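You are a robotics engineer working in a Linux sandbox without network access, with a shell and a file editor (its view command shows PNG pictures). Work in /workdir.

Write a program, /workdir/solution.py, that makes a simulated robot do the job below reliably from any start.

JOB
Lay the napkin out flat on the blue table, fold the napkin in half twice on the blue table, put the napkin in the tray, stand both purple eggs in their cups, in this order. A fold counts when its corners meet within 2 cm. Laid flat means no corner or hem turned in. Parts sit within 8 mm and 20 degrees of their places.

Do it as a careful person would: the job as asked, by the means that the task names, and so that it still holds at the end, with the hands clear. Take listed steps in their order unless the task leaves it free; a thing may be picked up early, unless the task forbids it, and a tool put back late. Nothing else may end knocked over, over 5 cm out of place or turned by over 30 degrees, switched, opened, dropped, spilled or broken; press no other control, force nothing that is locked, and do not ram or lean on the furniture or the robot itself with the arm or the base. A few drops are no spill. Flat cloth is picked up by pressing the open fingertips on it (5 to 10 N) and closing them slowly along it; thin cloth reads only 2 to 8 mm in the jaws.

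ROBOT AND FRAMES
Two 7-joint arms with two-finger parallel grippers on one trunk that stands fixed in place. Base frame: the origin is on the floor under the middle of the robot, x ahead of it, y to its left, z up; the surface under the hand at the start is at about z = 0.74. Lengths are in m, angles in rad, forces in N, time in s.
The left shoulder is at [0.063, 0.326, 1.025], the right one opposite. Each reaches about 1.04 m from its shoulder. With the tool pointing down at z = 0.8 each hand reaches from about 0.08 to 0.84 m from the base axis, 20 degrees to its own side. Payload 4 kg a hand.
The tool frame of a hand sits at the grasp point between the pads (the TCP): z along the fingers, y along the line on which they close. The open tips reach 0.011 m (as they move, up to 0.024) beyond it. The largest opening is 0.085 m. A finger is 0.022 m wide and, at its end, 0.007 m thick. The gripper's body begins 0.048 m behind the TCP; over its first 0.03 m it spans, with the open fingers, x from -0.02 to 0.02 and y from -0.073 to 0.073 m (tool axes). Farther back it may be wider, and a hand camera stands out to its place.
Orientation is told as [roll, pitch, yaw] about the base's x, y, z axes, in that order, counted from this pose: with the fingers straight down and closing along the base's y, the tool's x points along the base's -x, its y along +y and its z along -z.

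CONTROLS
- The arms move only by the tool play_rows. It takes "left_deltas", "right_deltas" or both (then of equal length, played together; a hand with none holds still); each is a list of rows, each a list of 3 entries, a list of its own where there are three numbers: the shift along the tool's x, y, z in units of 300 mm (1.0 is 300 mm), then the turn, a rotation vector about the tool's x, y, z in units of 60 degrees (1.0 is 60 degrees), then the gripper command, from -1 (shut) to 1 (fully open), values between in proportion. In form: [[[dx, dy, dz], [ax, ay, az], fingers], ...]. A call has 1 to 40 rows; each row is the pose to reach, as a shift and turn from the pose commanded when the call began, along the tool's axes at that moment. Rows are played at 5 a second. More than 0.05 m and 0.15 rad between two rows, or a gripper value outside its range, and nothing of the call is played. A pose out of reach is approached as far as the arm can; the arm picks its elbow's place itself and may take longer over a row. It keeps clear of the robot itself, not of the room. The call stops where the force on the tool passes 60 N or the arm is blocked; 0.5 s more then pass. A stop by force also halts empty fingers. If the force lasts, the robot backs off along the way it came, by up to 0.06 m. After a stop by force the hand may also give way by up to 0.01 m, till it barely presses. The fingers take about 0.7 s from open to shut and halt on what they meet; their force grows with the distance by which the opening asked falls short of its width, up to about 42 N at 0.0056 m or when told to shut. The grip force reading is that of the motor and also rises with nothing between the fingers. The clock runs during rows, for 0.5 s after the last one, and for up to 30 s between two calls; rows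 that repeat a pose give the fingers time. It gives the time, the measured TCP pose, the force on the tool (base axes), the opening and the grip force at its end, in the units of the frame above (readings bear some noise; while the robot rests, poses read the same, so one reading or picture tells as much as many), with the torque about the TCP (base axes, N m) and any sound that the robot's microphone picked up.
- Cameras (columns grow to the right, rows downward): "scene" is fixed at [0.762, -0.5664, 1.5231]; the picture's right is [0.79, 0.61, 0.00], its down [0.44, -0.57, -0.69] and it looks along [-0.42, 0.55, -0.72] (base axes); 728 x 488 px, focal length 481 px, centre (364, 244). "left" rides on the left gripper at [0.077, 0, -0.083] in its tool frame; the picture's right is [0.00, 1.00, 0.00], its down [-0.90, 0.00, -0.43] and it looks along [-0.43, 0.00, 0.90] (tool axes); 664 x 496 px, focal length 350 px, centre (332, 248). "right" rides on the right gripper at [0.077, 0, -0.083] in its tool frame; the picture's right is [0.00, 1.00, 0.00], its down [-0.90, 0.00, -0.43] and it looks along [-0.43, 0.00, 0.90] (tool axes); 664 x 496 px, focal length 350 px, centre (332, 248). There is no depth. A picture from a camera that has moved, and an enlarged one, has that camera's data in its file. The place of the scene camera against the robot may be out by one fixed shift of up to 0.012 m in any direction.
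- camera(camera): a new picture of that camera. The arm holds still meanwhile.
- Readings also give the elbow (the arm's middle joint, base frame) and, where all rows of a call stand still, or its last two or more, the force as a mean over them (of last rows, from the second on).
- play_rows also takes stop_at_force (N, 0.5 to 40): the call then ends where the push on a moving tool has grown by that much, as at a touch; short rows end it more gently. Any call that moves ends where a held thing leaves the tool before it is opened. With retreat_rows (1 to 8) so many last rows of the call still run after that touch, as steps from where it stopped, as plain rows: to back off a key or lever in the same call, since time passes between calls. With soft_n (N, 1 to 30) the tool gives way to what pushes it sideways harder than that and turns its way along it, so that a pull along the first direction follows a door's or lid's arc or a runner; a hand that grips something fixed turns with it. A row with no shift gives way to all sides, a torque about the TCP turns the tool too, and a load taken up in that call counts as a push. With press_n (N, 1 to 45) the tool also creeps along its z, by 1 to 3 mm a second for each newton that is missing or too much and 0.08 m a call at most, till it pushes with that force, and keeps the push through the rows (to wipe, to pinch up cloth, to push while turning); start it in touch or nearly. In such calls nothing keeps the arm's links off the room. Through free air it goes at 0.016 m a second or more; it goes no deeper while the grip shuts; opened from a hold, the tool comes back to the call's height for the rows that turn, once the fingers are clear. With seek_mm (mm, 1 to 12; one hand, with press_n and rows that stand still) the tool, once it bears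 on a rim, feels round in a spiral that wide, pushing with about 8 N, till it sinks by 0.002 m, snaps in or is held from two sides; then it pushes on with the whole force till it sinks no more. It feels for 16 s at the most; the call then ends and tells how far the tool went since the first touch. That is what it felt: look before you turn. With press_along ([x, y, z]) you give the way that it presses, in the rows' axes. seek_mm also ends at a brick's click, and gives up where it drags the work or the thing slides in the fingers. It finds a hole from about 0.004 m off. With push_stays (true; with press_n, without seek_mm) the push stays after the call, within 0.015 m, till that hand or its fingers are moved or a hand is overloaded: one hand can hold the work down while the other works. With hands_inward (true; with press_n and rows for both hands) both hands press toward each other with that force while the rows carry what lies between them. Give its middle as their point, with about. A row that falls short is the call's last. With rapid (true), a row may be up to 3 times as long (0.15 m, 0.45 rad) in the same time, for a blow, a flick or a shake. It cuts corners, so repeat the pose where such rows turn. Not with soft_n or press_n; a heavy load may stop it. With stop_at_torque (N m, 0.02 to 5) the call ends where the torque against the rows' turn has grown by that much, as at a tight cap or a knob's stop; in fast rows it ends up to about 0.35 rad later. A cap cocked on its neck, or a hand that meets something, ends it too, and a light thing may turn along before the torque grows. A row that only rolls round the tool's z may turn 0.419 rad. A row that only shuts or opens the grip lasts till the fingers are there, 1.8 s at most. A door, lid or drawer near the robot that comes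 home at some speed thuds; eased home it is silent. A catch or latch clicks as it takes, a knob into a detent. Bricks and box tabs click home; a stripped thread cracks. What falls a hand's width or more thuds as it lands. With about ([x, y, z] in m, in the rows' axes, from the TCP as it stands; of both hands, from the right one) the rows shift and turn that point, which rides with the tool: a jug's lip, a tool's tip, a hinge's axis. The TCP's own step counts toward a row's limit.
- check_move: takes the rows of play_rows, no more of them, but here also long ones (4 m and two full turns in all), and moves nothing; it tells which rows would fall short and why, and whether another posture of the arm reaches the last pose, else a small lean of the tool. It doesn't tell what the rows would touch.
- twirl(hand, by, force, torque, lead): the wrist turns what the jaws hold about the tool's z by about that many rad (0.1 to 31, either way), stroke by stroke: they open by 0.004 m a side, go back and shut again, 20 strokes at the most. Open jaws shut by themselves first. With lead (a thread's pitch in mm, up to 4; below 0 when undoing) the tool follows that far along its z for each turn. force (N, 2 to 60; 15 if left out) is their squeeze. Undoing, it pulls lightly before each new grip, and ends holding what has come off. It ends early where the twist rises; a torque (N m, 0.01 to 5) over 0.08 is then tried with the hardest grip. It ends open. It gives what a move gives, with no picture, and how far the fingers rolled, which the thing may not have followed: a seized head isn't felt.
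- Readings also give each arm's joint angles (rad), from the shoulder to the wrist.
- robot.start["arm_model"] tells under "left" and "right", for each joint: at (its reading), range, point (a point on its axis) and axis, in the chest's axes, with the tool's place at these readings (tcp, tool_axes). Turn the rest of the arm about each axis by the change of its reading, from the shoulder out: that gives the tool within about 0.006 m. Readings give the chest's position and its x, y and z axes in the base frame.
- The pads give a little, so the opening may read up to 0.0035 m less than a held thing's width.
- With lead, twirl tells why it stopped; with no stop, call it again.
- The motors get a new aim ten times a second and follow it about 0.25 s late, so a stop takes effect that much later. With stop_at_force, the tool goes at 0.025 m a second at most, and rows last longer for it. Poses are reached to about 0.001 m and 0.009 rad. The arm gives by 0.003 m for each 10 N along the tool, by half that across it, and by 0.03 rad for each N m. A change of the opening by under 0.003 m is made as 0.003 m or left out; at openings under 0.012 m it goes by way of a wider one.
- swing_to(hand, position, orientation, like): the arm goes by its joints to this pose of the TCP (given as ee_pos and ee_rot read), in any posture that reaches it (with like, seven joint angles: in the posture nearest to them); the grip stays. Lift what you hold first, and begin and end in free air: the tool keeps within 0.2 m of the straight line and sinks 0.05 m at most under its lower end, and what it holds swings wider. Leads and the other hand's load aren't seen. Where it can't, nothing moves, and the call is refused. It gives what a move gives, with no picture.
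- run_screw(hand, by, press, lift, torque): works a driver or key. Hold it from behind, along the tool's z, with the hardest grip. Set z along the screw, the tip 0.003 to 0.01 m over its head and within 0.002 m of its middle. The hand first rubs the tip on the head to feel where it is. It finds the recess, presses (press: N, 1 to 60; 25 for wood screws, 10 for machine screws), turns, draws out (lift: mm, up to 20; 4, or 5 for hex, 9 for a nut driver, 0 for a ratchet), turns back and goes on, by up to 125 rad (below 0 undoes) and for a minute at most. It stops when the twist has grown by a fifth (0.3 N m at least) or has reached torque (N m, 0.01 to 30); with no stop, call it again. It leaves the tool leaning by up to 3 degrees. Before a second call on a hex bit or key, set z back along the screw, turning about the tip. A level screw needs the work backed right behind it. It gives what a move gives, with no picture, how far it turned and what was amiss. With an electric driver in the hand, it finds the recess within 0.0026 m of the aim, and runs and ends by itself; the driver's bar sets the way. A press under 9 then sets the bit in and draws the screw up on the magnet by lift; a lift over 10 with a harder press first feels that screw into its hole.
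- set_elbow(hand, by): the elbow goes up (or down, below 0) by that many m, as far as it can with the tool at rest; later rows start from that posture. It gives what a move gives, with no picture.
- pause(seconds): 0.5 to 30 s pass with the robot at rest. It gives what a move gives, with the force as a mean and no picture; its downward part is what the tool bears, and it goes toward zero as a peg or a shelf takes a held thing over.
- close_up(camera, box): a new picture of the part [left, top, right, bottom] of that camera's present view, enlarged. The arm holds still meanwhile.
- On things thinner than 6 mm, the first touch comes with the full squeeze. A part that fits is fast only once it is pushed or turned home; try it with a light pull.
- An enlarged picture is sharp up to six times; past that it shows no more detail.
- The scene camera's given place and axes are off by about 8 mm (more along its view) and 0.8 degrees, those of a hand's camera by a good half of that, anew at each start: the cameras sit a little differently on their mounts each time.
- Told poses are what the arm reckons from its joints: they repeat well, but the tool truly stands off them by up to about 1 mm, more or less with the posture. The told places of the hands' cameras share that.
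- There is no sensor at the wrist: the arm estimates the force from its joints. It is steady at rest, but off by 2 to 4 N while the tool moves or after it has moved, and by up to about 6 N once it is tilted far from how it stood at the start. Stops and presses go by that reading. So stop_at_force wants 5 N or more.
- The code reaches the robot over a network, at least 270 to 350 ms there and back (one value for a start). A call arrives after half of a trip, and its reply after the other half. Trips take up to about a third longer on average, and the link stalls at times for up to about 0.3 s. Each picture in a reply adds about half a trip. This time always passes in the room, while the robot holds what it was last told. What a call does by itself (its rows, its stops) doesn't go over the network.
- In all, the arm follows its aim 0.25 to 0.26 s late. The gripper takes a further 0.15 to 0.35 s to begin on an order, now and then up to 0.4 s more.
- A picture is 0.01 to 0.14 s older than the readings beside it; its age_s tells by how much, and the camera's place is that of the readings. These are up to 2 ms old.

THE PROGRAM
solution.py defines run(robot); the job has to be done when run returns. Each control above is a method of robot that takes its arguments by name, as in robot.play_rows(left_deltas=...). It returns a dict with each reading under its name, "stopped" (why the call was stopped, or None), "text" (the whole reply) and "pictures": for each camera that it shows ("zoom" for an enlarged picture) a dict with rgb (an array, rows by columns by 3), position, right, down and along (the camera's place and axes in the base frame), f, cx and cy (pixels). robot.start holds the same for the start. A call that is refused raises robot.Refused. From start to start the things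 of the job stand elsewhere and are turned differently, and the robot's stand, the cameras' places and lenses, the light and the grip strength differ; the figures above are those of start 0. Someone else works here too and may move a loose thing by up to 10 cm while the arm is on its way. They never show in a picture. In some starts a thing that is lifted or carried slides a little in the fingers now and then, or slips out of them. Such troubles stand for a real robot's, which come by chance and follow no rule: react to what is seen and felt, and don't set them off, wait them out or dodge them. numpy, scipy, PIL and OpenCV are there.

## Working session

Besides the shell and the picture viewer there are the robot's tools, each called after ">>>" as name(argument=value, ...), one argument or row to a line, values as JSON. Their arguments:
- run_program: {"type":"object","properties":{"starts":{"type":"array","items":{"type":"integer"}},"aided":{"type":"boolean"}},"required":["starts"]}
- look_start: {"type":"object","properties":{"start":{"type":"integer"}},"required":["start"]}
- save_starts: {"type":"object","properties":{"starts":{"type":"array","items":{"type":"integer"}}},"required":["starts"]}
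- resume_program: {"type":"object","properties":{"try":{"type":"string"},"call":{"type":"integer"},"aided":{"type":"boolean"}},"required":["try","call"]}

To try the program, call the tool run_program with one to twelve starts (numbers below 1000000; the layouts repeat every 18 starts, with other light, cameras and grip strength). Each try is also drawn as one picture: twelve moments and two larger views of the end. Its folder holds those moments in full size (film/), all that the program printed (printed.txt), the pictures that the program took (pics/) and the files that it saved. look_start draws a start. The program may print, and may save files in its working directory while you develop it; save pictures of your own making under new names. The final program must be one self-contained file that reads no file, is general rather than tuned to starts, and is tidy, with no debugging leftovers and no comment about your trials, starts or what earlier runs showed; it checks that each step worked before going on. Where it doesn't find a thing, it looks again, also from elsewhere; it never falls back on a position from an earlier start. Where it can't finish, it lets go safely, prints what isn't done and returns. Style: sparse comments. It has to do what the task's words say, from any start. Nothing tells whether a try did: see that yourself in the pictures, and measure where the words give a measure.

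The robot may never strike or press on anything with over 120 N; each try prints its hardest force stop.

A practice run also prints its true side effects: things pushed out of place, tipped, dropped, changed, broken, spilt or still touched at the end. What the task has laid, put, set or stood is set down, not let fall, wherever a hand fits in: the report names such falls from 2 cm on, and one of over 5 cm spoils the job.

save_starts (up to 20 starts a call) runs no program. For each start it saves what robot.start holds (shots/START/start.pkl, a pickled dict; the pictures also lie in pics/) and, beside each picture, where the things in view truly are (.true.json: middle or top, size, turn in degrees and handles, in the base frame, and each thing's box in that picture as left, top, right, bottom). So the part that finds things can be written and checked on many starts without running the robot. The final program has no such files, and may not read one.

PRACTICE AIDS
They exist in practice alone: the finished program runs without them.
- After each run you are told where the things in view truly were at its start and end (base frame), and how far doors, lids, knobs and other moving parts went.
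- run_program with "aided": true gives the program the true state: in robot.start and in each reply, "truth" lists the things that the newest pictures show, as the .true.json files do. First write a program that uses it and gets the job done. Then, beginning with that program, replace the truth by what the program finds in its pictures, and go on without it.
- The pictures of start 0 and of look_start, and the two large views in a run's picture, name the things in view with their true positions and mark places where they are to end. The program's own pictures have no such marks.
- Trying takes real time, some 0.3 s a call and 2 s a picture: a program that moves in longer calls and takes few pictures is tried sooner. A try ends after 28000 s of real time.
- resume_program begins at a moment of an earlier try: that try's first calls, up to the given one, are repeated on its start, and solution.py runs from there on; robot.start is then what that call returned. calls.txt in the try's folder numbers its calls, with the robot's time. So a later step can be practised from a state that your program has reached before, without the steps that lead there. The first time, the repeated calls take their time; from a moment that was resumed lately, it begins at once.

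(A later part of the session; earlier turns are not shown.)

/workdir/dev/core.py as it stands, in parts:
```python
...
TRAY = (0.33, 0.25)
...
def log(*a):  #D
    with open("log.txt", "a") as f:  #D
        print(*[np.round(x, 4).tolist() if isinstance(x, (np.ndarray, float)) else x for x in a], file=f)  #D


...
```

>>> run_program(
  starts=[30,31,32,33,34,35,36,37,38,39,40,41],
  aided=true,
)

```text
start 30: the program ran to its end; ended at 561 s after 191 calls; force stops 0; side effects: none; picture: runs/071_start30/film.png
truly, at the start (base frame, m): napkin middle [0.517, 0.199, 0.758], its own corners [[0.492, 0.151, 0.741], [0.405, 0.19, 0.751], [0.485, 0.29, 0.74], [0.679, 0.183, 0.741]], 30% lying open; blue table top [0.547, 0.298, 0.74], turned 90.0 degrees; breakfast tray top [0.402, -0.18, 0.745], turned -90.0 degrees; purple egg middle [0.627, -0.377, 0.761], turned 65.0 degrees; purple egg middle [0.32, -0.406, 0.761], turned -14.0 degrees; double egg cup middle [0.525, -0.18, 0.76], turned 90.0 degrees; tray middle [0.402, -0.18, 0.75], turned -90.0 degrees; drying stand middle [0.437, -0.365, 0.747], turned -180.0 degrees; green iced cake middle [0.367, 0.5, 0.752], turned -175.0 degrees; pink cake box right back ear middle [0.488, 0.592, 0.741], turned to 0.0 degrees (shut 90.0, open 0.0); pink cake box right side middle [0.4, 0.592, 0.741], turned to 0.0 degrees (shut 90.0, open 0.0); pink cake box right lid wing middle [0.574, 0.602, 0.741], turned to 0.0 degrees (shut 90.0, open 0.0)
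truly, at the end (base frame, m): napkin middle [0.588, 0.276, 0.751], its own corners [[0.474, 0.413, 0.744], [0.552, 0.312, 0.751], [0.582, 0.059, 0.759], [0.585, 0.339, 0.745]], 31% lying open; blue table top [0.547, 0.298, 0.74], turned 90.0 degrees; breakfast tray top [0.402, -0.18, 0.745], turned -90.0 degrees; purple egg middle [0.627, -0.377, 0.761], turned 65.0 degrees; purple egg middle [0.32, -0.406, 0.761], turned -14.0 degrees; tray middle [0.402, -0.18, 0.75], turned -90.0 degrees; double egg cup middle [0.525, -0.18, 0.76], turned 90.0 degrees; drying stand middle [0.437, -0.365, 0.747], turned -180.0 degrees
truly, parts that move: pink cake box right back ear turns from 90 (shut) to 0 (open) degrees: 0 at the start, 0 to 0 on the way, 0 at the end; pink cake box right side turns from 90 (shut) to 0 (open) degrees: 0 at the start, 0 to 0 on the way, 0 at the end; pink cake box right lid wing turns from 90 (shut) to 0 (open) degrees: 0 at the start, 0 to 0 on the way, 0 at the end; pink cake box right front ear turns from 90 (shut) to 0 (open) degrees: -0 at the start, -0 to -0 on the way, -0 at the end; pink cake box lid turns from 90 (shut) to 0 (open) degrees: -0 at the start, -0 to -0 on the way, -0 at the end; pink cake box lid flap turns from 90 (shut) to 0 (open) degrees: 0 at the start, 0 to 0 on the way, 0 at the end; pink cake box inner wall turns from 90 (shut) to 0 (open) degrees: 0 at the start, 0 to 0 on the way, 0 at the end

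start 31: the program ran to its end; ended at 611 s after 212 calls; force stops 0; side effects: none; picture: runs/071_start31/film.png
truly, at the start (base frame, m): napkin middle [0.632, 0.196, 0.759], its own corners [[0.617, 0.163, 0.74], [0.539, 0.171, 0.757], [0.574, 0.299, 0.741], [0.742, 0.216, 0.741]], 29% lying open; blue table top [0.647, 0.298, 0.74], turned 90.0 degrees; breakfast tray top [0.502, -0.18, 0.745], turned -90.0 degrees; purple egg middle [0.402, -0.371, 0.761], turned -127.0 degrees; purple egg middle [0.586, -0.405, 0.775], turned 89.0 degrees; tray middle [0.502, -0.18, 0.75], turned -90.0 degrees; double egg cup middle [0.625, -0.18, 0.76], turned 90.0 degrees; drying stand middle [0.552, -0.405, 0.747], turned 179.0 degrees; green iced cake middle [0.467, 0.5, 0.752], turned -175.0 degrees
truly, at the end (base frame, m): napkin middle [0.617, 0.274, 0.756], its own corners [[0.559, 0.202, 0.745], [0.57, 0.248, 0.761], [0.527, 0.281, 0.752], [0.562, 0.192, 0.756]], 18% lying open; blue table top [0.647, 0.298, 0.74], turned 90.0 degrees; breakfast tray top [0.502, -0.18, 0.745], turned -90.0 degrees; purple egg middle [0.402, -0.371, 0.761], turned -127.0 degrees; purple egg middle [0.586, -0.405, 0.775], turned 89.0 degrees; tray middle [0.502, -0.18, 0.75], turned -90.0 degrees; double egg cup middle [0.625, -0.18, 0.76], turned 90.0 degrees; drying stand middle [0.552, -0.405, 0.747], turned 179.0 degrees
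truly, parts that move: pink cake box right side turns from 90 (shut) to 0 (open) degrees: 0 at the start, 0 to 0 on the way, 0 at the end; pink cake box right back ear turns from 90 (shut) to 0 (open) degrees: 0 at the start, 0 to 0 on the way, 0 at the end; pink cake box right front ear turns from 90 (shut) to 0 (open) degrees: -0 at the start, -0 to -0 on the way, -0 at the end; pink cake box right lid wing turns from 90 (shut) to 0 (open) degrees: 0 at the start, 0 to 0 on the way, 0 at the end; pink cake box front wall turns from 90 (shut) to 0 (open) degrees: -0 at the start, -0 to -0 on the way, -0 at the end; pink cake box wall top turns from 90 (shut) to 0 (open) degrees: -0 at the start, -0 to -0 on the way, -0 at the end; pink cake box inner wall turns from 90 (shut) to 0 (open) degrees: 0 at the start, 0 to 0 on the way, 0 at the end

start 32: the program ran to its end; ended at 797 s after 271 calls; force stops 0; side effects: none; picture: runs/071_start32/film.png
truly, at the start (base frame, m): napkin middle [0.544, 0.125, 0.756], its own corners [[0.512, 0.098, 0.747], [0.439, 0.131, 0.744], [0.541, 0.23, 0.741], [0.693, 0.072, 0.741]], 29% lying open; blue table top [0.547, 0.248, 0.74], turned 90.0 degrees; breakfast tray top [0.402, -0.23, 0.745], turned -90.0 degrees; purple egg middle [0.536, -0.415, 0.775], turned 86.0 degrees; purple egg middle [0.398, -0.406, 0.761], turned -51.0 degrees; double egg cup middle [0.525, -0.23, 0.76], turned 90.0 degrees; tray middle [0.402, -0.23, 0.75], turned -90.0 degrees; drying stand middle [0.57, -0.418, 0.747], turned 176.0 degrees
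truly, at the end (base frame, m): napkin middle [0.509, 0.139, 0.742], its own corners [[0.619, 0.317, 0.749], [0.33, 0.306, 0.749], [0.347, -0.048, 0.741], [0.642, -0.029, 0.747]], 89% lying open; blue table top [0.547, 0.248, 0.74], turned 90.0 degrees; breakfast tray top [0.402, -0.23, 0.745], turned -90.0 degrees; purple egg middle [0.536, -0.415, 0.775], turned 86.0 degrees; purple egg middle [0.398, -0.406, 0.761], turned -51.0 degrees; tray middle [0.402, -0.23, 0.75], turned -90.0 degrees; double egg cup middle [0.525, -0.23, 0.76], turned 90.0 degrees; drying stand middle [0.57, -0.418, 0.747], turned 176.0 degrees
truly, parts that move: pink cake box right lid wing turns from 90 (shut) to 0 (open) degrees: 0 at the start, 0 to 0 on the way, 0 at the end; pink cake box right back ear turns from 90 (shut) to 0 (open) degrees: 0 at the start, 0 to 0 on the way, 0 at the end; pink cake box right side turns from 90 (shut) to 0 (open) degrees: 0 at the start, 0 to 0 on the way, 0 at the end; pink cake box right front ear turns from 90 (shut) to 0 (open) degrees: -0 at the start, -0 to -0 on the way, -0 at the end

start 33: the program ran to its end; ended at 868 s after 302 calls; force stops 0; side effects: none; picture: runs/071_start33/film.png
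truly, at the start (base frame, m): napkin middle [0.662, 0.328, 0.759], its own corners [[0.63, 0.313, 0.741], [0.563, 0.351, 0.741], [0.654, 0.423, 0.741], [0.798, 0.253, 0.741]], 28% lying open; blue table top [0.697, 0.398, 0.74], turned 90.0 degrees; breakfast tray top [0.552, -0.08, 0.745], turned -90.0 degrees; purple egg middle [0.423, -0.273, 0.761], turned 0.0 degrees; purple egg middle [0.777, -0.271, 0.761], turned 17.0 degrees; green iced cake middle [0.517, 0.6, 0.752], turned -175.0 degrees
truly, at the end (base frame, m): napkin middle [0.58, 0.284, 0.742], its own corners [[0.439, 0.095, 0.744], [0.396, 0.444, 0.741], [0.709, 0.465, 0.762], [0.622, 0.14, 0.747]], 83% lying open; blue table top [0.697, 0.398, 0.74], turned 90.0 degrees; breakfast tray top [0.552, -0.08, 0.745], turned -90.0 degrees; purple egg middle [0.423, -0.273, 0.761], turned 0.0 degrees; purple egg middle [0.777, -0.271, 0.761], turned 17.0 degrees; tray middle [0.552, -0.08, 0.75], turned -90.0 degrees; drying stand middle [0.587, -0.265, 0.747], turned -180.0 degrees; double egg cup middle [0.675, -0.08, 0.76], turned 90.0 degrees
truly, parts that move: pink cake box right back ear turns from 90 (shut) to 0 (open) degrees: 0 at the start, 0 to 0 on the way, 0 at the end; pink cake box right side turns from 90 (shut) to 0 (open) degrees: 0 at the start, 0 to 0 on the way, 0 at the end; pink cake box right lid wing turns from 90 (shut) to 0 (open) degrees: 0 at the start, 0 to 0 on the way, 0 at the end; pink cake box right front ear turns from 90 (shut) to 0 (open) degrees: -0 at the start, -0 to -0 on the way, -0 at the end; pink cake box back wall turns from 90 (shut) to 0 (open) degrees: -0 at the start, -0 to -0 on the way, -0 at the end; pink cake box lid turns from 90 (shut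) to 0 (open) degrees: -0 at the start, -0 to -0 on the way, -0 at the end; pink cake box lid flap turns from 90 (shut) to 0 (open) degrees: 0 at the start, 0 to 0 on the way, 0 at the end; pink cake box front wall turns from 90 (shut) to 0 (open) degrees: -0 at the start, -0 to -0 on the way, -0 at the end

start 34: the program ran to its end; ended at 545 s after 190 calls; force stops 0; side effects: none; picture: runs/071_start34/film.png
truly, at the start (base frame, m): napkin middle [0.508, 0.107, 0.756], its own corners [[0.49, 0.076, 0.74], [0.428, 0.056, 0.745], [0.402, 0.193, 0.741], [0.671, 0.115, 0.742]], 36% lying open; blue table top [0.547, 0.198, 0.74], turned 90.0 degrees; breakfast tray top [0.402, -0.28, 0.745], turned -90.0 degrees; purple egg middle [0.355, -0.54, 0.761], turned -165.0 degrees; purple egg middle [0.527, -0.501, 0.775], turned 89.0 degrees; double egg cup middle [0.525, -0.28, 0.76], turned 90.0 degrees; drying stand middle [0.493, -0.501, 0.747], turned 179.0 degrees; tray middle [0.402, -0.28, 0.75], turned -90.0 degrees; green iced cake middle [0.367, 0.4, 0.752], turned -175.0 degrees
truly, at the end (base frame, m): napkin middle [0.456, 0.081, 0.742], its own corners [[0.283, 0.251, 0.741], [0.289, -0.063, 0.741], [0.619, -0.101, 0.75], [0.633, 0.251, 0.741]], 97% lying open; blue table top [0.547, 0.198, 0.74], turned 90.0 degrees; breakfast tray top [0.402, -0.28, 0.745], turned -90.0 degrees; purple egg middle [0.355, -0.54, 0.761], turned -165.0 degrees; purple egg middle [0.527, -0.501, 0.775], turned 89.0 degrees; tray middle [0.402, -0.28, 0.75], turned -90.0 degrees; double egg cup middle [0.525, -0.28, 0.76], turned 90.0 degrees; drying stand middle [0.493, -0.501, 0.747], turned 179.0 degrees
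truly, parts that move: pink cake box right back ear turns from 90 (shut) to 0 (open) degrees: 0 at the start, 0 to 0 on the way, 0 at the end; pink cake box right side turns from 90 (shut) to 0 (open) degrees: 0 at the start, 0 to 0 on the way, 0 at the end; pink cake box right front ear turns from 90 (shut) to 0 (open) degrees: -0 at the start, -0 to -0 on the way, -0 at the end; pink cake box right lid wing turns from 90 (shut) to 0 (open) degrees: 0 at the start, 0 to 0 on the way, 0 at the end; pink cake box front wall turns from 90 (shut) to 0 (open) degrees: -0 at the start, -0 to -0 on the way, -0 at the end; pink cake box back wall turns from 90 (shut) to 0 (open) degrees: -0 at the start, -0 to -0 on the way, -0 at the end; pink cake box lid turns from 90 (shut) to 0 (open) degrees: -0 at the start, -0 to -0 on the way, -0 at the end; pink cake box inner wall turns from 90 (shut) to 0 (open) degrees: 0 at the start, 0 to 0 on the way, 0 at the end

start 35: the program ran to its end; ended at 317 s after 111 calls; force stops 0; side effects: none; picture: runs/071_start35/film.png
truly, at the start (base frame, m): napkin middle [0.564, 0.164, 0.757], its own corners [[0.535, 0.14, 0.741], [0.455, 0.169, 0.751], [0.535, 0.283, 0.741], [0.733, 0.122, 0.741]], 34% lying open; blue table top [0.697, 0.248, 0.74], turned 90.0 degrees; breakfast tray top [0.552, -0.23, 0.745], turned -90.0 degrees; purple egg middle [0.463, -0.431, 0.761], turned -137.0 degrees; purple egg middle [0.654, -0.402, 0.775], turned 89.0 degrees; tray middle [0.552, -0.23, 0.75], turned -90.0 degrees; green iced cake middle [0.517, 0.45, 0.752], turned -175.0 degrees; drying stand middle [0.62, -0.402, 0.747], turned 179.0 degrees; double egg cup middle [0.675, -0.23, 0.76], turned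 90.0 degrees
truly, at the end (base frame, m): napkin middle [0.553, -0.227, 0.748], its own corners [[0.467, -0.143, 0.751], [0.47, -0.14, 0.746], [0.471, -0.14, 0.747], [0.47, -0.138, 0.747]], 25% lying open; blue table top [0.697, 0.248, 0.74], turned 90.0 degrees; breakfast tray top [0.552, -0.23, 0.745], turned -90.0 degrees; purple egg middle [0.463, -0.431, 0.761], turned -137.0 degrees; purple egg middle [0.654, -0.402, 0.775], turned 89.0 degrees; pink cake box right front ear middle [0.46, 0.542, 0.741], turned to -0.0 degrees (shut 90.0, open 0.0); green iced cake middle [0.517, 0.45, 0.752], turned -175.0 degrees; pink cake box right side middle [0.55, 0.542, 0.741], turned to 0.0 degrees (shut 90.0, open 0.0); pink cake box inner wall middle [0.412, 0.65, 0.741], turned to 0.0 degrees (shut 90.0, open 0.0); pink cake box front wall middle [0.462, 0.65, 0.741], turned to -0.0 degrees (shut 90.0, open 0.0); pink cake box right lid wing middle [0.724, 0.552, 0.741], turned to 0.0 degrees (shut 90.0, open 0.0)
truly, parts that move: pink cake box right front ear turns from 90 (shut) to 0 (open) degrees: -0 at the start, -0 to -0 on the way, -0 at the end; pink cake box right side turns from 90 (shut) to 0 (open) degrees: 0 at the start, 0 to 0 on the way, 0 at the end; pink cake box right back ear turns from 90 (shut) to 0 (open) degrees: 0 at the start, 0 to 0 on the way, 0 at the end; pink cake box right lid wing turns from 90 (shut) to 0 (open) degrees: 0 at the start, 0 to 0 on the way, 0 at the end; pink cake box front wall turns from 90 (shut) to 0 (open) degrees: -0 at the start, -0 to -0 on the way, -0 at the end; pink cake box inner wall turns from 90 (shut) to 0 (open) degrees: 0 at the start, 0 to 0 on the way, 0 at the end

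start 36: the program ran to its end; ended at 591 s after 204 calls; force stops 0; side effects: none; picture: runs/071_start36/film.png
truly, at the start (base frame, m): napkin middle [0.569, 0.157, 0.756], its own corners [[0.532, 0.149, 0.741], [0.465, 0.186, 0.754], [0.565, 0.277, 0.741], [0.7, 0.075, 0.741]], 31% lying open; blue table top [0.597, 0.298, 0.74], turned 90.0 degrees; breakfast tray top [0.452, -0.18, 0.745], turned -90.0 degrees; purple egg middle [0.382, -0.395, 0.775], turned 90.0 degrees; purple egg middle [0.45, -0.395, 0.775], turned 90.0 degrees; double egg cup middle [0.575, -0.18, 0.76], turned 90.0 degrees; tray middle [0.452, -0.18, 0.75], turned -90.0 degrees; drying stand middle [0.416, -0.395, 0.747], turned 180.0 degrees; green iced cake middle [0.417, 0.5, 0.752], turned -175.0 degrees
truly, at the end (base frame, m): napkin middle [0.481, 0.16, 0.742], its own corners [[0.617, -0.043, 0.748], [0.634, 0.288, 0.749], [0.357, 0.371, 0.753], [0.277, 0.027, 0.748]], 90% lying open; blue table top [0.597, 0.298, 0.74], turned 90.0 degrees; breakfast tray top [0.452, -0.18, 0.745], turned -90.0 degrees; purple egg middle [0.382, -0.395, 0.775], turned 90.0 degrees; purple egg middle [0.45, -0.395, 0.775], turned 90.0 degrees; tray middle [0.452, -0.18, 0.75], turned -90.0 degrees; double egg cup middle [0.575, -0.18, 0.76], turned 90.0 degrees; drying stand middle [0.416, -0.395, 0.747], turned 180.0 degrees
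truly, parts that move: pink cake box right side turns from 90 (shut) to 0 (open) degrees: 0 at the start, 0 to 0 on the way, 0 at the end; pink cake box right back ear turns from 90 (shut) to 0 (open) degrees: 0 at the start, 0 to 0 on the way, 0 at the end; pink cake box right lid wing turns from 90 (shut) to 0 (open) degrees: 0 at the start, 0 to 0 on the way, 0 at the end; pink cake box right front ear turns from 90 (shut) to 0 (open) degrees: -0 at the start, -0 to -0 on the way, -0 at the end; pink cake box back wall turns from 90 (shut) to 0 (open) degrees: -0 at the start, -0 to -0 on the way, -0 at the end; pink cake box lid turns from 90 (shut) to 0 (open) degrees: -0 at the start, -0 to -0 on the way, -0 at the end; pink cake box lid flap turns from 90 (shut) to 0 (open) degrees: 0 at the start, 0 to 0 on the way, 0 at the end; pink cake box left side turns from 90 (shut) to 0 (open) degrees: 0 at the start, 0 to 0 on the way, 0 at the end

start 37: the program ran to its end; ended at 569 s after 195 calls; force stops 0; side effects: none; picture: runs/071_start37/film.png
truly, at the start (base frame, m): napkin middle [0.592, 0.152, 0.757], its own corners [[0.576, 0.114, 0.741], [0.488, 0.175, 0.751], [0.522, 0.257, 0.741], [0.732, 0.102, 0.741]], 31% lying open; blue table top [0.597, 0.248, 0.74], turned 90.0 degrees; breakfast tray top [0.452, -0.23, 0.745], turned -90.0 degrees; purple egg middle [0.346, -0.41, 0.761], turned 173.0 degrees; purple egg middle [0.666, -0.392, 0.761], turned 59.0 degrees; drying stand middle [0.487, -0.415, 0.747], turned -180.0 degrees; green iced cake middle [0.417, 0.45, 0.752], turned -175.0 degrees
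truly, at the end (base frame, m): napkin middle [0.456, 0.122, 0.741], its own corners [[0.635, -0.05, 0.741], [0.624, 0.304, 0.741], [0.273, 0.292, 0.741], [0.326, -0.045, 0.741]], 97% lying open; blue table top [0.597, 0.248, 0.74], turned 90.0 degrees; breakfast tray top [0.452, -0.23, 0.745], turned -90.0 degrees; purple egg middle [0.346, -0.41, 0.761], turned 173.0 degrees; purple egg middle [0.666, -0.392, 0.761], turned 59.0 degrees; tray middle [0.452, -0.23, 0.75], turned -90.0 degrees; double egg cup middle [0.575, -0.23, 0.76], turned 90.0 degrees; drying stand middle [0.487, -0.415, 0.747], turned -180.0 degrees
truly, parts that move: pink cake box right side turns from 90 (shut) to 0 (open) degrees: 0 at the start, 0 to 0 on the way, 0 at the end; pink cake box right back ear turns from 90 (shut) to 0 (open) degrees: 0 at the start, 0 to 0 on the way, 0 at the end; pink cake box right front ear turns from 90 (shut) to 0 (open) degrees: -0 at the start, -0 to -0 on the way, -0 at the end; pink cake box right lid wing turns from 90 (shut) to 0 (open) degrees: 0 at the start, 0 to 0 on the way, 0 at the end; pink cake box back wall turns from 90 (shut) to 0 (open) degrees: -0 at the start, -0 to -0 on the way, -0 at the end; pink cake box lid turns from 90 (shut) to 0 (open) degrees: -0 at the start, -0 to -0 on the way, -0 at the end; pink cake box front wall turns from 90 (shut) to 0 (open) degrees: -0 at the start, -0 to -0 on the way, -0 at the end; pink cake box lid flap turns from 90 (shut) to 0 (open) degrees: 0 at the start, 0 to 0 on the way, 0 at the end

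start 38: the program ran to its end; ended at 278 s after 96 calls; force stops 0; side effects: none; picture: runs/071_start38/film.png
truly, at the start (base frame, m): napkin middle [0.42, 0.152, 0.759], its own corners [[0.364, 0.134, 0.741], [0.317, 0.146, 0.758], [0.375, 0.243, 0.741], [0.597, 0.137, 0.741]], 29% lying open; blue table top [0.547, 0.248, 0.74], turned 90.0 degrees; breakfast tray top [0.402, -0.23, 0.745], turned -90.0 degrees; purple egg middle [0.417, -0.407, 0.775], turned 88.0 degrees; purple egg middle [0.484, -0.41, 0.775], turned 88.0 degrees; double egg cup middle [0.525, -0.23, 0.76], turned 90.0 degrees; tray middle [0.402, -0.23, 0.75], turned -90.0 degrees; drying stand middle [0.451, -0.408, 0.747], turned 178.0 degrees
truly, at the end (base frame, m): napkin middle [0.405, -0.227, 0.75], its own corners [[0.35, -0.129, 0.758], [0.347, -0.122, 0.746], [0.349, -0.12, 0.747], [0.347, -0.122, 0.747]], 24% lying open; blue table top [0.547, 0.248, 0.74], turned 90.0 degrees; breakfast tray top [0.402, -0.23, 0.745], turned -90.0 degrees; purple egg middle [0.417, -0.407, 0.775], turned 88.0 degrees; purple egg middle [0.484, -0.41, 0.775], turned 88.0 degrees; leaflet middle [0.79, 0.65, 0.873], turned -90.0 degrees
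truly, parts that move: pink cake box right side turns from 90 (shut) to 0 (open) degrees: 0 at the start, 0 to 0 on the way, 0 at the end; pink cake box right front ear turns from 90 (shut) to 0 (open) degrees: -0 at the start, -0 to -0 on the way, -0 at the end; pink cake box right back ear turns from 90 (shut) to 0 (open) degrees: 0 at the start, 0 to 0 on the way, 0 at the end

start 39: the program ran to its end; ended at 349 s after 125 calls; force stops 0; side effects: none; picture: runs/071_start39/film.png
truly, at the start (base frame, m): napkin middle [0.646, 0.212, 0.756], its own corners [[0.609, 0.199, 0.741], [0.552, 0.261, 0.751], [0.631, 0.321, 0.741], [0.769, 0.108, 0.742]], 32% lying open; blue table top [0.697, 0.348, 0.74], turned 90.0 degrees; breakfast tray top [0.552, -0.13, 0.745], turned -90.0 degrees; purple egg middle [0.442, -0.31, 0.761], turned -150.0 degrees; purple egg middle [0.77, -0.296, 0.761], turned 133.0 degrees
truly, at the end (base frame, m): napkin middle [0.56, -0.127, 0.75], its own corners [[0.511, -0.024, 0.755], [0.508, -0.018, 0.746], [0.51, -0.016, 0.746], [0.516, -0.019, 0.747]], 24% lying open; blue table top [0.697, 0.348, 0.74], turned 90.0 degrees; breakfast tray top [0.552, -0.13, 0.745], turned -90.0 degrees; purple egg middle [0.442, -0.31, 0.761], turned -150.0 degrees; purple egg middle [0.77, -0.296, 0.761], turned 133.0 degrees; green iced cake middle [0.517, 0.55, 0.752], turned -175.0 degrees; pink cake box right side middle [0.55, 0.642, 0.741], turned to 0.0 degrees (shut 90.0, open 0.0); pink cake box right back ear middle [0.638, 0.642, 0.741], turned to 0.0 degrees (shut 90.0, open 0.0); pink cake box right lid wing middle [0.724, 0.652, 0.741], turned to 0.0 degrees (shut 90.0, open 0.0); pink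 cake box lid middle [0.722, 0.75, 0.741], turned to -0.0 degrees (shut 90.0, open 0.0)
truly, parts that move: pink cake box right back ear turns from 90 (shut) to 0 (open) degrees: 0 at the start, 0 to 0 on the way, 0 at the end; pink cake box right side turns from 90 (shut) to 0 (open) degrees: 0 at the start, 0 to 0 on the way, 0 at the end; pink cake box right lid wing turns from 90 (shut) to 0 (open) degrees: 0 at the start, 0 to 0 on the way, 0 at the end; pink cake box right front ear turns from 90 (shut) to 0 (open) degrees: -0 at the start, -0 to -0 on the way, -0 at the end; pink cake box lid turns from 90 (shut) to 0 (open) degrees: -0 at the start, -0 to -0 on the way, -0 at the end; pink cake box lid flap turns from 90 (shut) to 0 (open) degrees: 0 at the start, 0 to 0 on the way, 0 at the end; pink cake box inner wall turns from 90 (shut) to 0 (open) degrees: 0 at the start, 0 to 0 on the way, 0 at the end; pink cake box wall top turns from 90 (shut) to 0 (open) degrees: -0 at the start, -0 to -0 on the way, -0 at the end

start 40: the program ran to its end; ended at 641 s after 212 calls; force stops 0; side effects: none; picture: runs/071_start40/film.png
truly, at the start (base frame, m): napkin middle [0.582, 0.205, 0.757], its own corners [[0.572, 0.151, 0.74], [0.495, 0.159, 0.745], [0.526, 0.286, 0.742], [0.756, 0.202, 0.743]], 34% lying open; blue table top [0.647, 0.248, 0.74], turned 90.0 degrees; breakfast tray top [0.502, -0.23, 0.745], turned -90.0 degrees; purple egg middle [0.716, -0.437, 0.761], turned 69.0 degrees; purple egg middle [0.542, -0.404, 0.775], turned 88.0 degrees; drying stand middle [0.508, -0.403, 0.747], turned 178.0 degrees; green iced cake middle [0.467, 0.45, 0.752], turned -175.0 degrees
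truly, at the end (base frame, m): napkin middle [0.529, 0.132, 0.743], its own corners [[0.382, -0.061, 0.745], [0.35, 0.293, 0.741], [0.691, 0.308, 0.765], [0.574, -0.01, 0.752]], 82% lying open; blue table top [0.647, 0.248, 0.74], turned 90.0 degrees; breakfast tray top [0.502, -0.23, 0.745], turned -90.0 degrees; purple egg middle [0.716, -0.437, 0.761], turned 69.0 degrees; purple egg middle [0.542, -0.404, 0.775], turned 88.0 degrees; tray middle [0.502, -0.23, 0.75], turned -90.0 degrees; drying stand middle [0.508, -0.403, 0.747], turned 178.0 degrees; double egg cup middle [0.625, -0.23, 0.76], turned 90.0 degrees
truly, parts that move: pink cake box right front ear turns from 90 (shut) to 0 (open) degrees: -0 at the start, -0 to -0 on the way, -0 at the end; pink cake box right side turns from 90 (shut) to 0 (open) degrees: 0 at the start, 0 to 0 on the way, 0 at the end; pink cake box right back ear turns from 90 (shut) to 0 (open) degrees: 0 at the start, 0 to 0 on the way, 0 at the end; pink cake box right lid wing turns from 90 (shut) to 0 (open) degrees: 0 at the start, 0 to 0 on the way, 0 at the end; pink cake box back wall turns from 90 (shut) to 0 (open) degrees: -0 at the start, -0 to -0 on the way, -0 at the end; pink cake box front wall turns from 90 (shut) to 0 (open) degrees: -0 at the start, -0 to -0 on the way, -0 at the end; pink cake box wall top turns from 90 (shut) to 0 (open) degrees: -0 at the start, -0 to -0 on the way, -0 at the end; pink cake box lid turns from 90 (shut) to 0 (open) degrees: -0 at the start, -0 to -0 on the way, -0 at the end

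start 41: the program ran to its end; ended at 314 s after 106 calls; force stops 0; side effects: none; picture: runs/071_start41/film.png
truly, at the start (base frame, m): napkin middle [0.564, 0.33, 0.757], its own corners [[0.537, 0.293, 0.741], [0.465, 0.333, 0.766], [0.503, 0.449, 0.741], [0.707, 0.273, 0.741]], 32% lying open; blue table top [0.597, 0.348, 0.74], turned 90.0 degrees; breakfast tray top [0.452, -0.13, 0.745], turned -90.0 degrees; purple egg middle [0.4, -0.347, 0.761], turned -173.0 degrees; purple egg middle [0.607, -0.322, 0.775], turned 83.0 degrees; double egg cup middle [0.575, -0.13, 0.76], turned 90.0 degrees; tray middle [0.452, -0.13, 0.75], turned -90.0 degrees; drying stand middle [0.573, -0.318, 0.747], turned 173.0 degrees; green iced cake middle [0.417, 0.55, 0.752], turned -175.0 degrees
truly, at the end (base frame, m): napkin middle [0.453, -0.13, 0.747], its own corners [[0.376, -0.041, 0.755], [0.379, -0.039, 0.746], [0.378, -0.037, 0.747], [0.379, -0.035, 0.748]], 26% lying open; blue table top [0.597, 0.348, 0.74], turned 90.0 degrees; breakfast tray top [0.452, -0.13, 0.745], turned -90.0 degrees; purple egg middle [0.4, -0.347, 0.761], turned -173.0 degrees; purple egg middle [0.607, -0.322, 0.775], turned 83.0 degrees; green iced cake middle [0.417, 0.55, 0.752], turned -175.0 degrees; pink cake box right side middle [0.45, 0.642, 0.741], turned to 0.0 degrees (shut 90.0, open 0.0); pink cake box right front ear middle [0.36, 0.642, 0.741], turned to -0.0 degrees (shut 90.0, open 0.0); pink cake box right back ear middle [0.538, 0.642, 0.741], turned to 0.0 degrees (shut 90.0, open 0.0); pink cake box middle [0.45, 0.75, 0.741], turned -90.0 degrees; pink cake box front wall middle [0.362, 0.75, 0.741], turned to -0.0 degrees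 (shut 90.0, open 0.0); pink cake box wall top middle [0.337, 0.75, 0.741], turned to -0.0 degrees (shut 90.0, open 0.0); pink cake box inner wall middle [0.312, 0.75, 0.741], turned to 0.0 degrees (shut 90.0, open 0.0); pink cake box back wall middle [0.538, 0.75, 0.741], turned to -0.0 degrees (shut 90.0, open 0.0); pink cake box right lid wing middle [0.624, 0.652, 0.741], turned to 0.0 degrees (shut 90.0, open 0.0); pink cake box lid middle [0.621, 0.75, 0.741], turned to -0.0 degrees (shut 90.0, open 0.0)
truly, parts that move: pink cake box right back ear turns from 90 (shut) to 0 (open) degrees: 0 at the start, 0 to 0 on the way, 0 at the end; pink cake box right side turns from 90 (shut) to 0 (open) degrees: 0 at the start, 0 to 0 on the way, 0 at the end; pink cake box right front ear turns from 90 (shut) to 0 (open) degrees: -0 at the start, -0 to -0 on the way, -0 at the end; pink cake box right lid wing turns from 90 (shut) to 0 (open) degrees: 0 at the start, 0 to 0 on the way, 0 at the end; pink cake box back wall turns from 90 (shut) to 0 (open) degrees: -0 at the start, -0 to -0 on the way, -0 at the end; pink cake box lid turns from 90 (shut) to 0 (open) degrees: -0 at the start, -0 to -0 on the way, -0 at the end; pink cake box front wall turns from 90 (shut) to 0 (open) degrees: -0 at the start, -0 to -0 on the way, -0 at the end; pink cake box inner wall turns from 90 (shut) to 0 (open) degrees: 0 at the start, 0 to 0 on the way, 0 at the end
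```

```bash
cd /workdir; cat > dev/fq.sh <<'EOF'
#!/bin/bash
for r in "$@"; do echo "== $(basename $r)"; awk '/^VARIANT/{s=1; printf "\n"; next} /^REDO/{print; s=0} /^CYCLE/{s=0; printf "%s ", $2} /^SLIDE/{printf "slide "} /!|Error|^TRAY|REJECT|DONE/{print; next} s{print}' $r/log.txt | grep -E "${F:-^w|^slide|@(carried|look)|FOLD|MEND|corner|missed|lost|!|Error|TRAY|REDO|REJECT|DONE}" | awk '!(p==$0){print} {p=$0}' | sed -E "s/ \[\]//; s/\('(l|r)[a-z]+', \[([^]]*)\], [0-9.]+, /(\1 \2 /g; s/\.0\b//g; s/'//g; s/, /,/g; s/  corner (l|r)[a-z]+/ \1/; s/ open / /" | awk '{ if ($0 ~ /^ [lr] |^FOLD|^MEND|^REDO/) printf " %s", $0; else printf "\n%s", $0 } END {print ""}' | cut -c1-250; done
EOF
chmod +x dev/fq.sh; dev/fq.sh runs/071_*
```

```text
== 071_start30

w1 
  @carried [-42,9,9] [-60,-26,3] B [0,1,0] [8,0,3] [0.0021,0.0021]
  @look [-45,5,13] [-36,-16,30] B [0,1,0] [10,1,2] FOLD 133.2 0.49 gap [47,50]  l 175 1 0.75 False  r 174 0 0.87 False MEND [left,right] [left,right]
  @look [6,5,0] [7,-8,6] B [0,3,0] [9,3,-2] FOLD 164.8 0.5 gap [8,12]  l 176 1 0.88 False  r 178 1 0.98 [-4,3] MEND [left] [left]
  @look [4,2,0] [7,-8,6] B [-3,1,0] [9,3,-2] FOLD 194.1 0.51 gap [4,12]  l 178 3 0.98 [-2,-1]  r 177 1 0.98 [-4,4]
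  @carried [-39,-3,37] [-44,-19,33] B [1,-1,0] [2,-1,0] [0.0025]
  @look [2,-1,4] [-5,-13,20] B [1,0,0] [3,-1,1] FOLD 215.2 0.26 gap 25  l [166,182,179,182] 6 0.81 False
  @look [4,8,0] [1,5,4] B [0,0,0] [2,-1,1] FOLD 228.3 0.26 gap 9  l [164,188,181,180] 5 0.85 False REDO 228.3
w-1 w-1 w-1    ! 357.1 stopped in row 5 (right hand): the force on the tool changed by as much as was asked; the commanded pose now lies on the rows line,as far along as the tool got
  @look [18,-76,0] [63,-281,1] B [-31,22,0] [-293,1,1] FOLD 380.4 0.45 gap [78,210] REDO 380.4
w-1 w1 w1    ! 499.6 stopped in row 8 (right hand): the force on the tool changed by as much as was asked; the commanded pose now lies on the rows line,as far along as the tool got
  @look [25,-35,-5] [101,102,-4] B [-46,-228,9] [-297,-258,18] FOLD 511.9 0.32 gap 376 REDO 511.9
== 071_start31

w-1 w1 w-1T 
  @carried [-35,30,32] [-11,-10,10] B [-3,1,0] [2,-2,0] [0.0016,0.0016]
  @look [-10,10,10] [-10,-3,0] B [-1,0,0] [2,-2,-2] FOLD 238.6 0.51 gap [10,17]  l 180 1 0.96 [7,-5]  r 179 1 0.98 [12,4]  l 180 1 0.96 [7,-5]  r 179 1 0.98 [12,4]  l 180 1 0.96 [7,-5]  r 179 1 0.98 [12,4]
  @carried [-40,-21,18] [-29,-25,23] B [1,0,0] [4,0,-3] [0.0024]
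  @look [-23,-24,6] [-24,-25,27] B [1,0,0] [6,1,-6] FOLD 260 0.26 gap 44  l [182,180,180,180] 2 0.42 False
  @look [-18,-13,4] [1,-21,10] B [1,0,0] [6,1,-9] FOLD 273 0.26 gap 23  l [182,180,181,181] 2 0.83 False REDO 273
w-1 w1 w1 
  @carried [-44,8,15] [-15,-5,8] B [8,3,0] [-1,1,2] [0.0019,0.0019]
  @look [-4,6,16] [-5,-11,11] B [8,3,0] [2,5,-6] FOLD 514.1 0.47 gap [16,18]  l 177 12 0.83 False  r 173 5 0.67 False MEND [left,right] [left,right]
  @look [18,11,13] [11,-5,12] B [31,-2,0] [0,7,-11] FOLD 548.5 0.52 gap [17,25]  l 185 12 0.85 False  r 182 7 0.92 [-2,1] MEND [left] [left]
  @look [24,11,7] [16,-1,12] B [57,-1,0] [-1,4,-13] FOLD 579 0.53 gap [20,27] REDO 579
== 071_start32

w1 w-1 w1T 
  @carried [-38,2,4] [-41,-28,25] B [-3,3,0] [10,6,1] [0.0019,0.0024]
  @look [-3,0,8] [-16,-19,16] B [-2,4,-2] [11,6,1] FOLD 243.4 0.49 gap [9,29]  l 176 2 0.66 False  r 174 0 0.85 False MEND [left,right] [left,right]
  @look [2,0,3] [0,-14,1] B [-3,3,-4] [11,5,1] FOLD 276 0.5 gap [4,14]  l 178 2 0.96 [-2,-2]  r 175 0 0.78 False MEND [right] [right]
  @look [2,0,3] [0,-14,1] B [-3,3,-4] [11,4,0] FOLD 304.9 0.5 gap [4,14]  l 179 2 0.96 [-2,-2]  r 175 0 0.78 False  l 179 2 0.96 [-2,-2]  r 175 0 0.78 False  l 179 2 0.96 [-2,-2]  r 175 0 0.78 False REDO 304.9
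w-1 
  @carried [-21,-3,1] [-42,-15,17] B [-2,2,0] [10,-1,0] [0.0019,0.0016]
  @look [-8,-1,11] [-1,-25,24] B [4,1,-9] [12,0,-1] FOLD 487.6 0.48 gap [14,35]  l 174 5 -0.01 False  r 162 1 0.51 False MEND [left,right] [left,right]
  @look [3,-3,6] [19,-15,3] B [5,0,-13] [12,0,-1] FOLD 520 0.49 gap [7,24]  l 174 1 0.96 [-4,-0]  r 178 14 0.83 False MEND [right] [right]
  @look [3,-3,5] [19,-15,2] B [5,0,-12] [13,-1,-1] FOLD 548.6 0.49 gap [7,24]  l 175 1 0.95 [-3,-1]  r 177 13 0.88 False  l 175 1 0.95 [-3,-1]  r 177 13 0.88 False  l 175 1 0.95 [-3,-1]  r 177 13 0.88 False REDO 548.6
  @carried [-15,-1,-3] [-4,-45,41] B [-3,10,-4] [-22,14,0] [0.0016,0.0016]
  @look [-16,-2,-6] [29,-29,0] B [-4,10,-2] [-21,14,0] FOLD 665.9 0.49 gap [17,41]  l 162 1 0.72 False  r 186 25 0.8 False MEND [left,right] [left,right]
  @look [21,-1,-1] [33,-25,0] B [1,11,-7] [-23,14,0] FOLD 698.4 0.51 gap [21,41]  l 182 1 0.93 [-3,-2]  r 184 23 0.78 False MEND [right] [right]
  @look [21,-1,-1] [34,-25,0] B [1,11,-7] [-24,14,0] FOLD 727.5 0.51 gap [21,42]  l 181 1 0.94 [-3,-2]  r 186 22 0.81 False  l 181 1 0.94 [-3,-2]  r 186 22 0.81 False  l 181 1 0.94 [-3,-2]  r 186 22 0.81 False REDO 727.5
== 071_start33

w1 slide 
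  @carried [-42,14,6] [-36,2,6] B [-4,-2,0] [5,-3,0] [0.0019,0.0019]
  @look [-42,9,16] [-45,4,10] B [-4,-2,0] [5,-3,0] FOLD 151.2 0.5 gap [46,46]  l 173 0 0.73 False  r 178 5 0.75 False MEND [left,right] [left,right]
  @look [10,10,6] [0,1,10] B [-10,-3,0] [43,-7,-1] FOLD 184.1 0.5 gap [10,15]  l 188 13 0.86 False  r 157 11 0.9 [-21,4] MEND [left] [left,right]
  @look [13,6,3] [0,2,11] B [4,-5,0] [42,-6,-1] FOLD 213.7 0.5 gap [11,15]  l 187 11 0.97 [5,-8]  r 150 2 0.89 [-29,4]  l 187 11 0.97 [5,-8]  r 150 2 0.89 [-29,4]  l 187 11 0.97 [5,-8]  r 150 2 0.89 [-29,4] REDO 213.7
w-1 w1    ! 333.3 left hand out of reach,approached as far as the arm can: row 6 (row 6: joint 1 at its end (1 is at the shoulder); short by 0.014 m and 0 rad)
   ! 334.8 left hand out of reach,approached as far as the arm can: row 2 (row 2: joint 1 at its end (1 is at the shoulder); short by 0.022 m and 0 rad)
w-1 slide 
  missed [0.0019,0]
  @look [-346,2,0] [-349,-10,0] B [-1,5,0] [-8,6,0] FOLD 464.9 0.96 gap [341,346] REDO 464.9
slide 
  missed [0.0019,0]
  @look [-343,-1,0] [-352,-10,0] B [-1,4,0] [-7,5,0] FOLD 554.9 0.97 gap [343,343] REDO 554.9
slide 
  missed [0.0019,0]
  @look [-342,-2,1] [-350,-11,0] B [-2,3,0] [-7,5,0] FOLD 647.5 0.96 gap [342,343] REDO 647.5
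slide 
  @carried [-45,6,8] [-32,1,6] B [2,-1,0] [0,-2,2] [0.0019,0.0017]
  @look [-50,5,9] [-43,4,6] B [2,-1,0] [1,-2,2] FOLD 741.4 0.51 gap [44,51]  l 177 4 0.84 False  r 174 7 0.85 False MEND [left,right] [left,right]
  @look [6,8,10] [14,-1,11] B [16,0,0] [20,-1,0] FOLD 776.8 0.5 gap [14,18]  l 172 3 0.86 False  r 163 1 0.98 [-17,2] MEND [left] [left,right]
  @look [9,5,7] [14,-1,11] B [13,-1,0] [20,-1,0] FOLD 809.2 0.5 gap [12,18]  l 175 6 0.93 [-4,-4]  r 161 1 0.98 [-18,2]  l 175 6 0.93 [-4,-4]  r 161 1 0.98 [-18,2]  l 175 6 0.93 [-4,-4]  r 161 1 0.98 [-18,2] REDO 809.2
== 071_start34

w1 w-1T 
  @carried [-21,0,20] [-47,-9,9] B [0,-1,0] [1,0,0] [0.0015,0.0019]
  @look [-12,-3,-1] [-1,-3,12] B [0,-1,-3] [1,0,0] FOLD 202.3 0.49 gap [12,12]  l 177 3 0.98 [11,1]  r 175 0 0.96 [-3,1]  l 177 3 0.98 [11,1]  r 175 0 0.96 [-3,1]  l 177 3 0.98 [11,1]  r 175 0 0.96 [-3,1]
  missed [0.0019]
  @look [-345,9,22] [-349,8,7] B [0,0,0] [0,0,0] FOLD 221.1 0.49 gap [12,16]  l 179 3 0.98 [12,0]  r 175 1 0.94 [1,-6]
  @carried [-49,-3,41] [-48,-2,25] B [1,0,0] [1,1,0] [0.0061]
  @look [1,1,0] [-24,-2,16] B [1,0,1] [1,1,-1] FOLD 242.3 0.25 gap 31  l [168,177,179,181] 3 0.68 False
  @look [6,11,0] [-14,12,10] B [1,0,0] [1,1,-1] FOLD 255.3 0.25 gap 22  l [165,179,188,181] 5 0.95 [2,-20] REDO 255.3
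w1    ! 305.7 stopped in row 7 (left hand): the force on the tool changed by as much as was asked; the commanded pose now lies on the rows line,as far along as the tool got
w-1 w1    ! 366 stopped in row 8 (right hand): the force on the tool changed by as much as was asked; the commanded pose now lies on the rows line,as far along as the tool got
  @look [278,128,1] [232,-128,4] B [-325,-128,0] [-270,-58,-1] FOLD 378.3 0.4 gap [98,230] REDO 378.3
w1 w-1 w1 
== 071_start35

w1 w-1 w1 
  @carried [-41,4,8] [-52,-13,-3] B [1,3,2] [1,3,1] [0.0019,0.0019]
  @look [-3,-1,15] [4,-6,3] B [3,2,0] [1,3,-1] FOLD 206.8 0.5 gap [8,15]  l 176 1 0.86 False  r 179 1 0.98 [-2,5] MEND [left] [left]
  @look [1,-3,9] [3,-6,4] B [4,3,0] [1,3,-1] FOLD 235.7 0.5 gap [8,10]  l 179 2 0.96 [-1,-0]  r 177 1 0.98 [-4,5]  l 179 2 0.96 [-1,-0]  r 177 1 0.98 [-4,5]
  @carried [-26,-15,37] [-54,-11,8] B [3,-1,1] [3,1,-6] [0.0041]
  @look [7,-1,0] [-1,1,14] B [3,-1,0] [3,1,-8] FOLD 256.8 0.26 gap 16  l [180,181,182,181] 3 0.95 [1,-5]
  @look [7,2,1] [2,7,7] B [3,-1,0] [3,1,-8] FOLD 269.6 0.26 gap 10  l [179,184,183,180] 3 0.98 [1,-4]
TRAY 316.3 gap 7 0.25 true off [1,3] seen [4,-0]  l [172,176,173,175] 2 0.99 [0,-0]
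== 071_start36

w1 
  @carried [-37,-6,11] [-51,-29,16] B [-5,11,0] [9,3,-1] [0.0019,0.0019]
  @look [-4,-8,13] [-55,-46,21] B [-5,11,0] [7,7,-1] FOLD 134.9 0.48 gap [16,74]  l 176 3 0.85 False  r 167 3 0.85 False MEND [left,right] [left,right]
  @look [2,-8,7] [18,-18,0] B [-7,10,0] [5,9,-1] FOLD 169.3 0.5 gap [11,26]  l 180 2 0.9 [-1,0]  r 173 10 0.87 False MEND [right] [right]
  @look [2,-8,7] [19,-17,0] B [-7,10,0] [1,10,-1] FOLD 200.1 0.5 gap [11,26]  l 179 2 0.91 [-1,1]  r 174 11 0.88 [-8,11]  l 179 2 0.91 [-1,1]  r 174 11 0.88 [-8,11]  l 179 2 0.91 [-1,1]  r 174 11 0.88 [-8,11] REDO 200.1
w1 w-1 w1T 
  @carried [-22,9,17] [-12,-18,10] B [8,2,0] [-8,2,-1] [0.0016,0.0016]
  @look [-10,2,-6] [-5,-12,-2] B [8,1,-1] [20,0,-4] FOLD 469.9 0.5 gap [12,13]  l 175 0 0.87 False  r 180 1 0.97 [7,12] MEND [left] [left,right]
  @look [-6,2,-2] [-5,-13,-2] B [14,1,-5] [20,1,-4] FOLD 499.9 0.51 gap [7,14]  l 178 0 0.94 [7,-0]  r 179 1 0.97 [6,11]  l 178 0 0.94 [7,-0]  r 179 1 0.97 [6,11]
  missed [0.0016]
  @look [-343,4,-4] [-330,1,1] B [1,0,0] [0,0,0] FOLD 519.2 0.49 gap [6,14]  l 179 0 0.93 [6,-1]  r 179 2 0.68 False  l 179 0 0.93 [6,-1]  r 179 2 0.68 False REDO 519.2
== 071_start37

w1 w-1T slide 
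   ! 206.5 stopped in row 4 (right hand): the held thing left the tool; the commanded pose is now the measured one
  lost [0.002,0]
  missed [0.002,0]
  @look [-338,-1,2] [-351,-40,2] B [-8,8,-1] [-43,10,0] FOLD 221 0.93 gap [314,338] REDO 221
  @carried [-71,39,2] [-12,-8,11] B [19,-5,-1] [-6,-4,0] [0.0024,0.0016]
  @look [-75,44,8] [-7,-7,1] B [19,-5,-1] [-5,-4,-4] FOLD 296.1 0.5 gap [10,87]  l 176 1 0.81 False  r 178 1 0.98 [7,6] MEND [left] [left]
  @look [1,7,2] [-7,-7,0] B [24,-3,-3] [-5,-4,-3] FOLD 325 0.51 gap [7,10]  l 176 1 0.95 [-0,-5]  r 178 0 0.98 [7,6]  l 176 1 0.95 [-0,-5]  r 178 0 0.98 [7,6]
  missed [0.0016]
  @look [-344,-10,5] [-347,-6,8] B [0,0,0] [0,-1,0] FOLD 343.1 0.49 gap [6,7]  l 180 1 0.95 [1,-5]  r 176 5 0.95 [9,0]
  @carried [-55,-45,34] [-24,-14,38] B [8,-5,-1] [11,-5,-2] [0.0028]
  @look [-78,-68,22] [15,-14,13] B [8,-3,-4] [12,-4,-5] FOLD 365.3 0.24 gap 107  l [164,177,183,181] 12 0.13 False
  @look [-79,-69,14] [15,-13,8] B [8,-3,-4] [11,-2,-6] FOLD 379.1 0.25 gap 109  l [164,177,183,181] 12 0.02 False REDO 379.1
w-1 w-1 w1 
== 071_start38

w1 w-1 
  @carried [-46,-2,3] [-38,-12,8] B [4,6,2] [0,1,0] [0.002,0.002]
  @look [-48,-1,15] [-41,-7,9] B [5,5,0] [0,1,0] FOLD 168 0.49 gap [43,50]  l 174 4 0.68 False  r 178 3 0.56 False MEND [left,right] [left,right]
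  @look [4,-2,3] [0,-4,10] B [6,7,0] [11,-2,0] FOLD 199.5 0.5 gap [5,11]  l 178 2 0.96 [-2,-2]  r 178 2 0.9 [-3,7]  l 178 2 0.96 [-2,-2]  r 178 2 0.9 [-3,7]
  @carried [-22,-21,32] [-54,-15,6] B [4,-1,0] [6,-2,-2] [0.0068]
  @look [5,-1,2] [-3,-7,23] B [4,-1,0] [6,-2,-2] FOLD 220.3 0.26 gap 25  l [181,181,182,180] 4 0.83 False
  @look [6,3,2] [1,-2,12] B [4,-1,0] [6,-2,-2] FOLD 232.7 0.26 gap 12  l [181,180,182,180] 3 0.89 [7,-5]
TRAY 277.6 gap 14 0.24 true off [3,3] seen [6,3]  l [157,159,178,177] 7 0.59 False
REJECT
== 071_start39

w1 w-1 slide 
  @carried [-43,-2,7] [-27,-17,12] B [2,0,1] [2,0,0] [0.0016,0.002]
  @look [-50,-3,6] [-40,-11,12] B [3,0,0] [3,1,0] FOLD 204.9 0.5 gap [43,51]  l 176 5 0.88 False  r 176 2 0.71 False MEND [left,right] [left,right]
  @look [2,-2,7] [3,-9,7] B [8,5,0] [3,1,0] FOLD 240.3 0.5 gap [8,12]  l 176 0 0.81 False  r 178 3 0.97 [-3,5] MEND [left] [left]
  @look [3,-2,5] [3,-8,7] B [5,2,0] [3,1,0] FOLD 268.8 0.5 gap [6,11]  l 178 0 0.94 [-3,-1]  r 179 3 0.98 [-1,5]
  @carried [-27,-21,32] [-53,-16,7] B [3,0,0] [4,0,-5] [0.0059]
  @look [2,-8,2] [-1,-7,18] B [3,0,0] [3,0,-4] FOLD 289.9 0.26 gap 20  l [178,178,181,182] 1 0.89 [4,-3]
  @look [3,-2,1] [0,2,8] B [3,0,0] [3,0,-4] FOLD 305 0.26 gap 9  l [178,181,181,179] 3 0.93 [3,-2]
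TRAY 347.9 gap 12 0.24 true off [8,3] seen [9,3]
REJECT
== 071_start40

w1 w-1 
   ! 158.5 stopped in row 4 (right hand): the held thing left the tool; the commanded pose is now the measured one
  lost [0.002,0]
  missed [0.002,0]
  @look [-313,4,0] [-352,-28,-6] B [-4,2,0] [-14,7,1] FOLD 173 0.89 gap [313,323] REDO 173
slide 
  @carried [-45,10,9] [-47,-10,7] B [6,0,1] [0,1,1] [0.002,0.0016]
  @look [-5,6,17] [3,0,2] B [7,0,0] [0,1,0] FOLD 263.3 0.5 gap [4,19]  l 177 2 0.86 False  r 176 1 0.98 [-4,1] MEND [left] [left]
  @look [0,5,11] [2,1,2] B [6,-1,0] [0,1,0] FOLD 292.9 0.5 gap [3,12]  l 177 3 0.98 [1,-2]  r 175 1 0.98 [-3,1]  l 177 3 0.98 [1,-2]  r 175 1 0.98 [-3,1]
  missed [0.002]
  @look [-352,-8,15] [-343,4,9] B [0,0,0] [0,0,0] FOLD 312.8 0.49 gap [12,16]  l 180 3 0.98 [2,-1]  r 173 2 0.42 False  l 180 3 0.98 [2,-1]  r 173 2 0.42 False REDO 312.8
w1 w-1 
  @carried [-34,-2,7] [-35,-22,0] B [-6,8,0] [0,7,6] [0.002,0.002]
  @look [-5,-2,16] [-9,-7,-4] B [-5,8,0] [2,7,4] FOLD 503.4 0.47 gap [12,17]  l 166 1 0.85 False  r 160 1 0.43 False MEND [left,right] [left,right]
  @look [12,-2,10] [2,-6,0] B [-9,12,0] [6,9,0] FOLD 537.4 0.48 gap [6,16]  l 180 1 0.93 [-0,1]  r 160 1 0.88 False MEND [right] [right]
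  @look [11,-2,11] [1,-5,0] B [-9,12,0] [2,12,0] FOLD 567.6 0.48 gap [5,16]  l 180 1 0.93 [-0,1]  r 157 1 0.86 False  l 180 1 0.93 [-0,1]  r 157 1 0.86 False  l 180 1 0.93 [-0,1]  r 157 1 0.86 False REDO 567.6
== 071_start41

w1 w-1 
  @carried [-35,-6,6] [-74,-35,9] B [-3,-2,0] [7,-1,2] [0.0019,0.0015]
  @look [-10,-3,20] [-74,-53,0] B [0,-5,0] [7,-1,1] FOLD 171.1 0.5 gap [23,91]  l 179 8 0.81 False  r 176 1 0.8 False MEND [left,right] [left,right]
  @look [2,-5,8] [-62,-54,1] B [6,-4,0] [12,-1,0] FOLD 203.1 0.5 gap [10,83]  l 180 2 0.97 [-0,0]  r 177 1 0.51 False MEND [right] [right]
  @look [2,-4,8] [0,-1,5] B [6,0,0] [20,7,0] FOLD 233.3 0.51 gap [5,9]  l 180 3 0.97 [1,0]  r 177 0 0.99 [-1,1]
  @carried [-25,-15,34] [-54,-4,4] B [3,-1,0] [3,0,-3] [0.0056]
  @look [8,3,1] [0,5,16] B [3,-1,0] [3,1,-8] FOLD 254.6 0.25 gap 17  l [179,183,179,180] 3 0.98 [3,-3]
  @look [9,6,1] [3,9,10] B [2,-1,0] [3,1,-8] FOLD 267.6 0.25 gap 14  l [178,184,180,180] 3 0.99 [2,-3]
TRAY 313.1 gap 10 0.26 true off [1,0] seen [5,-1]  l [176,177,163,173] 4 0.98 [2,0]
```

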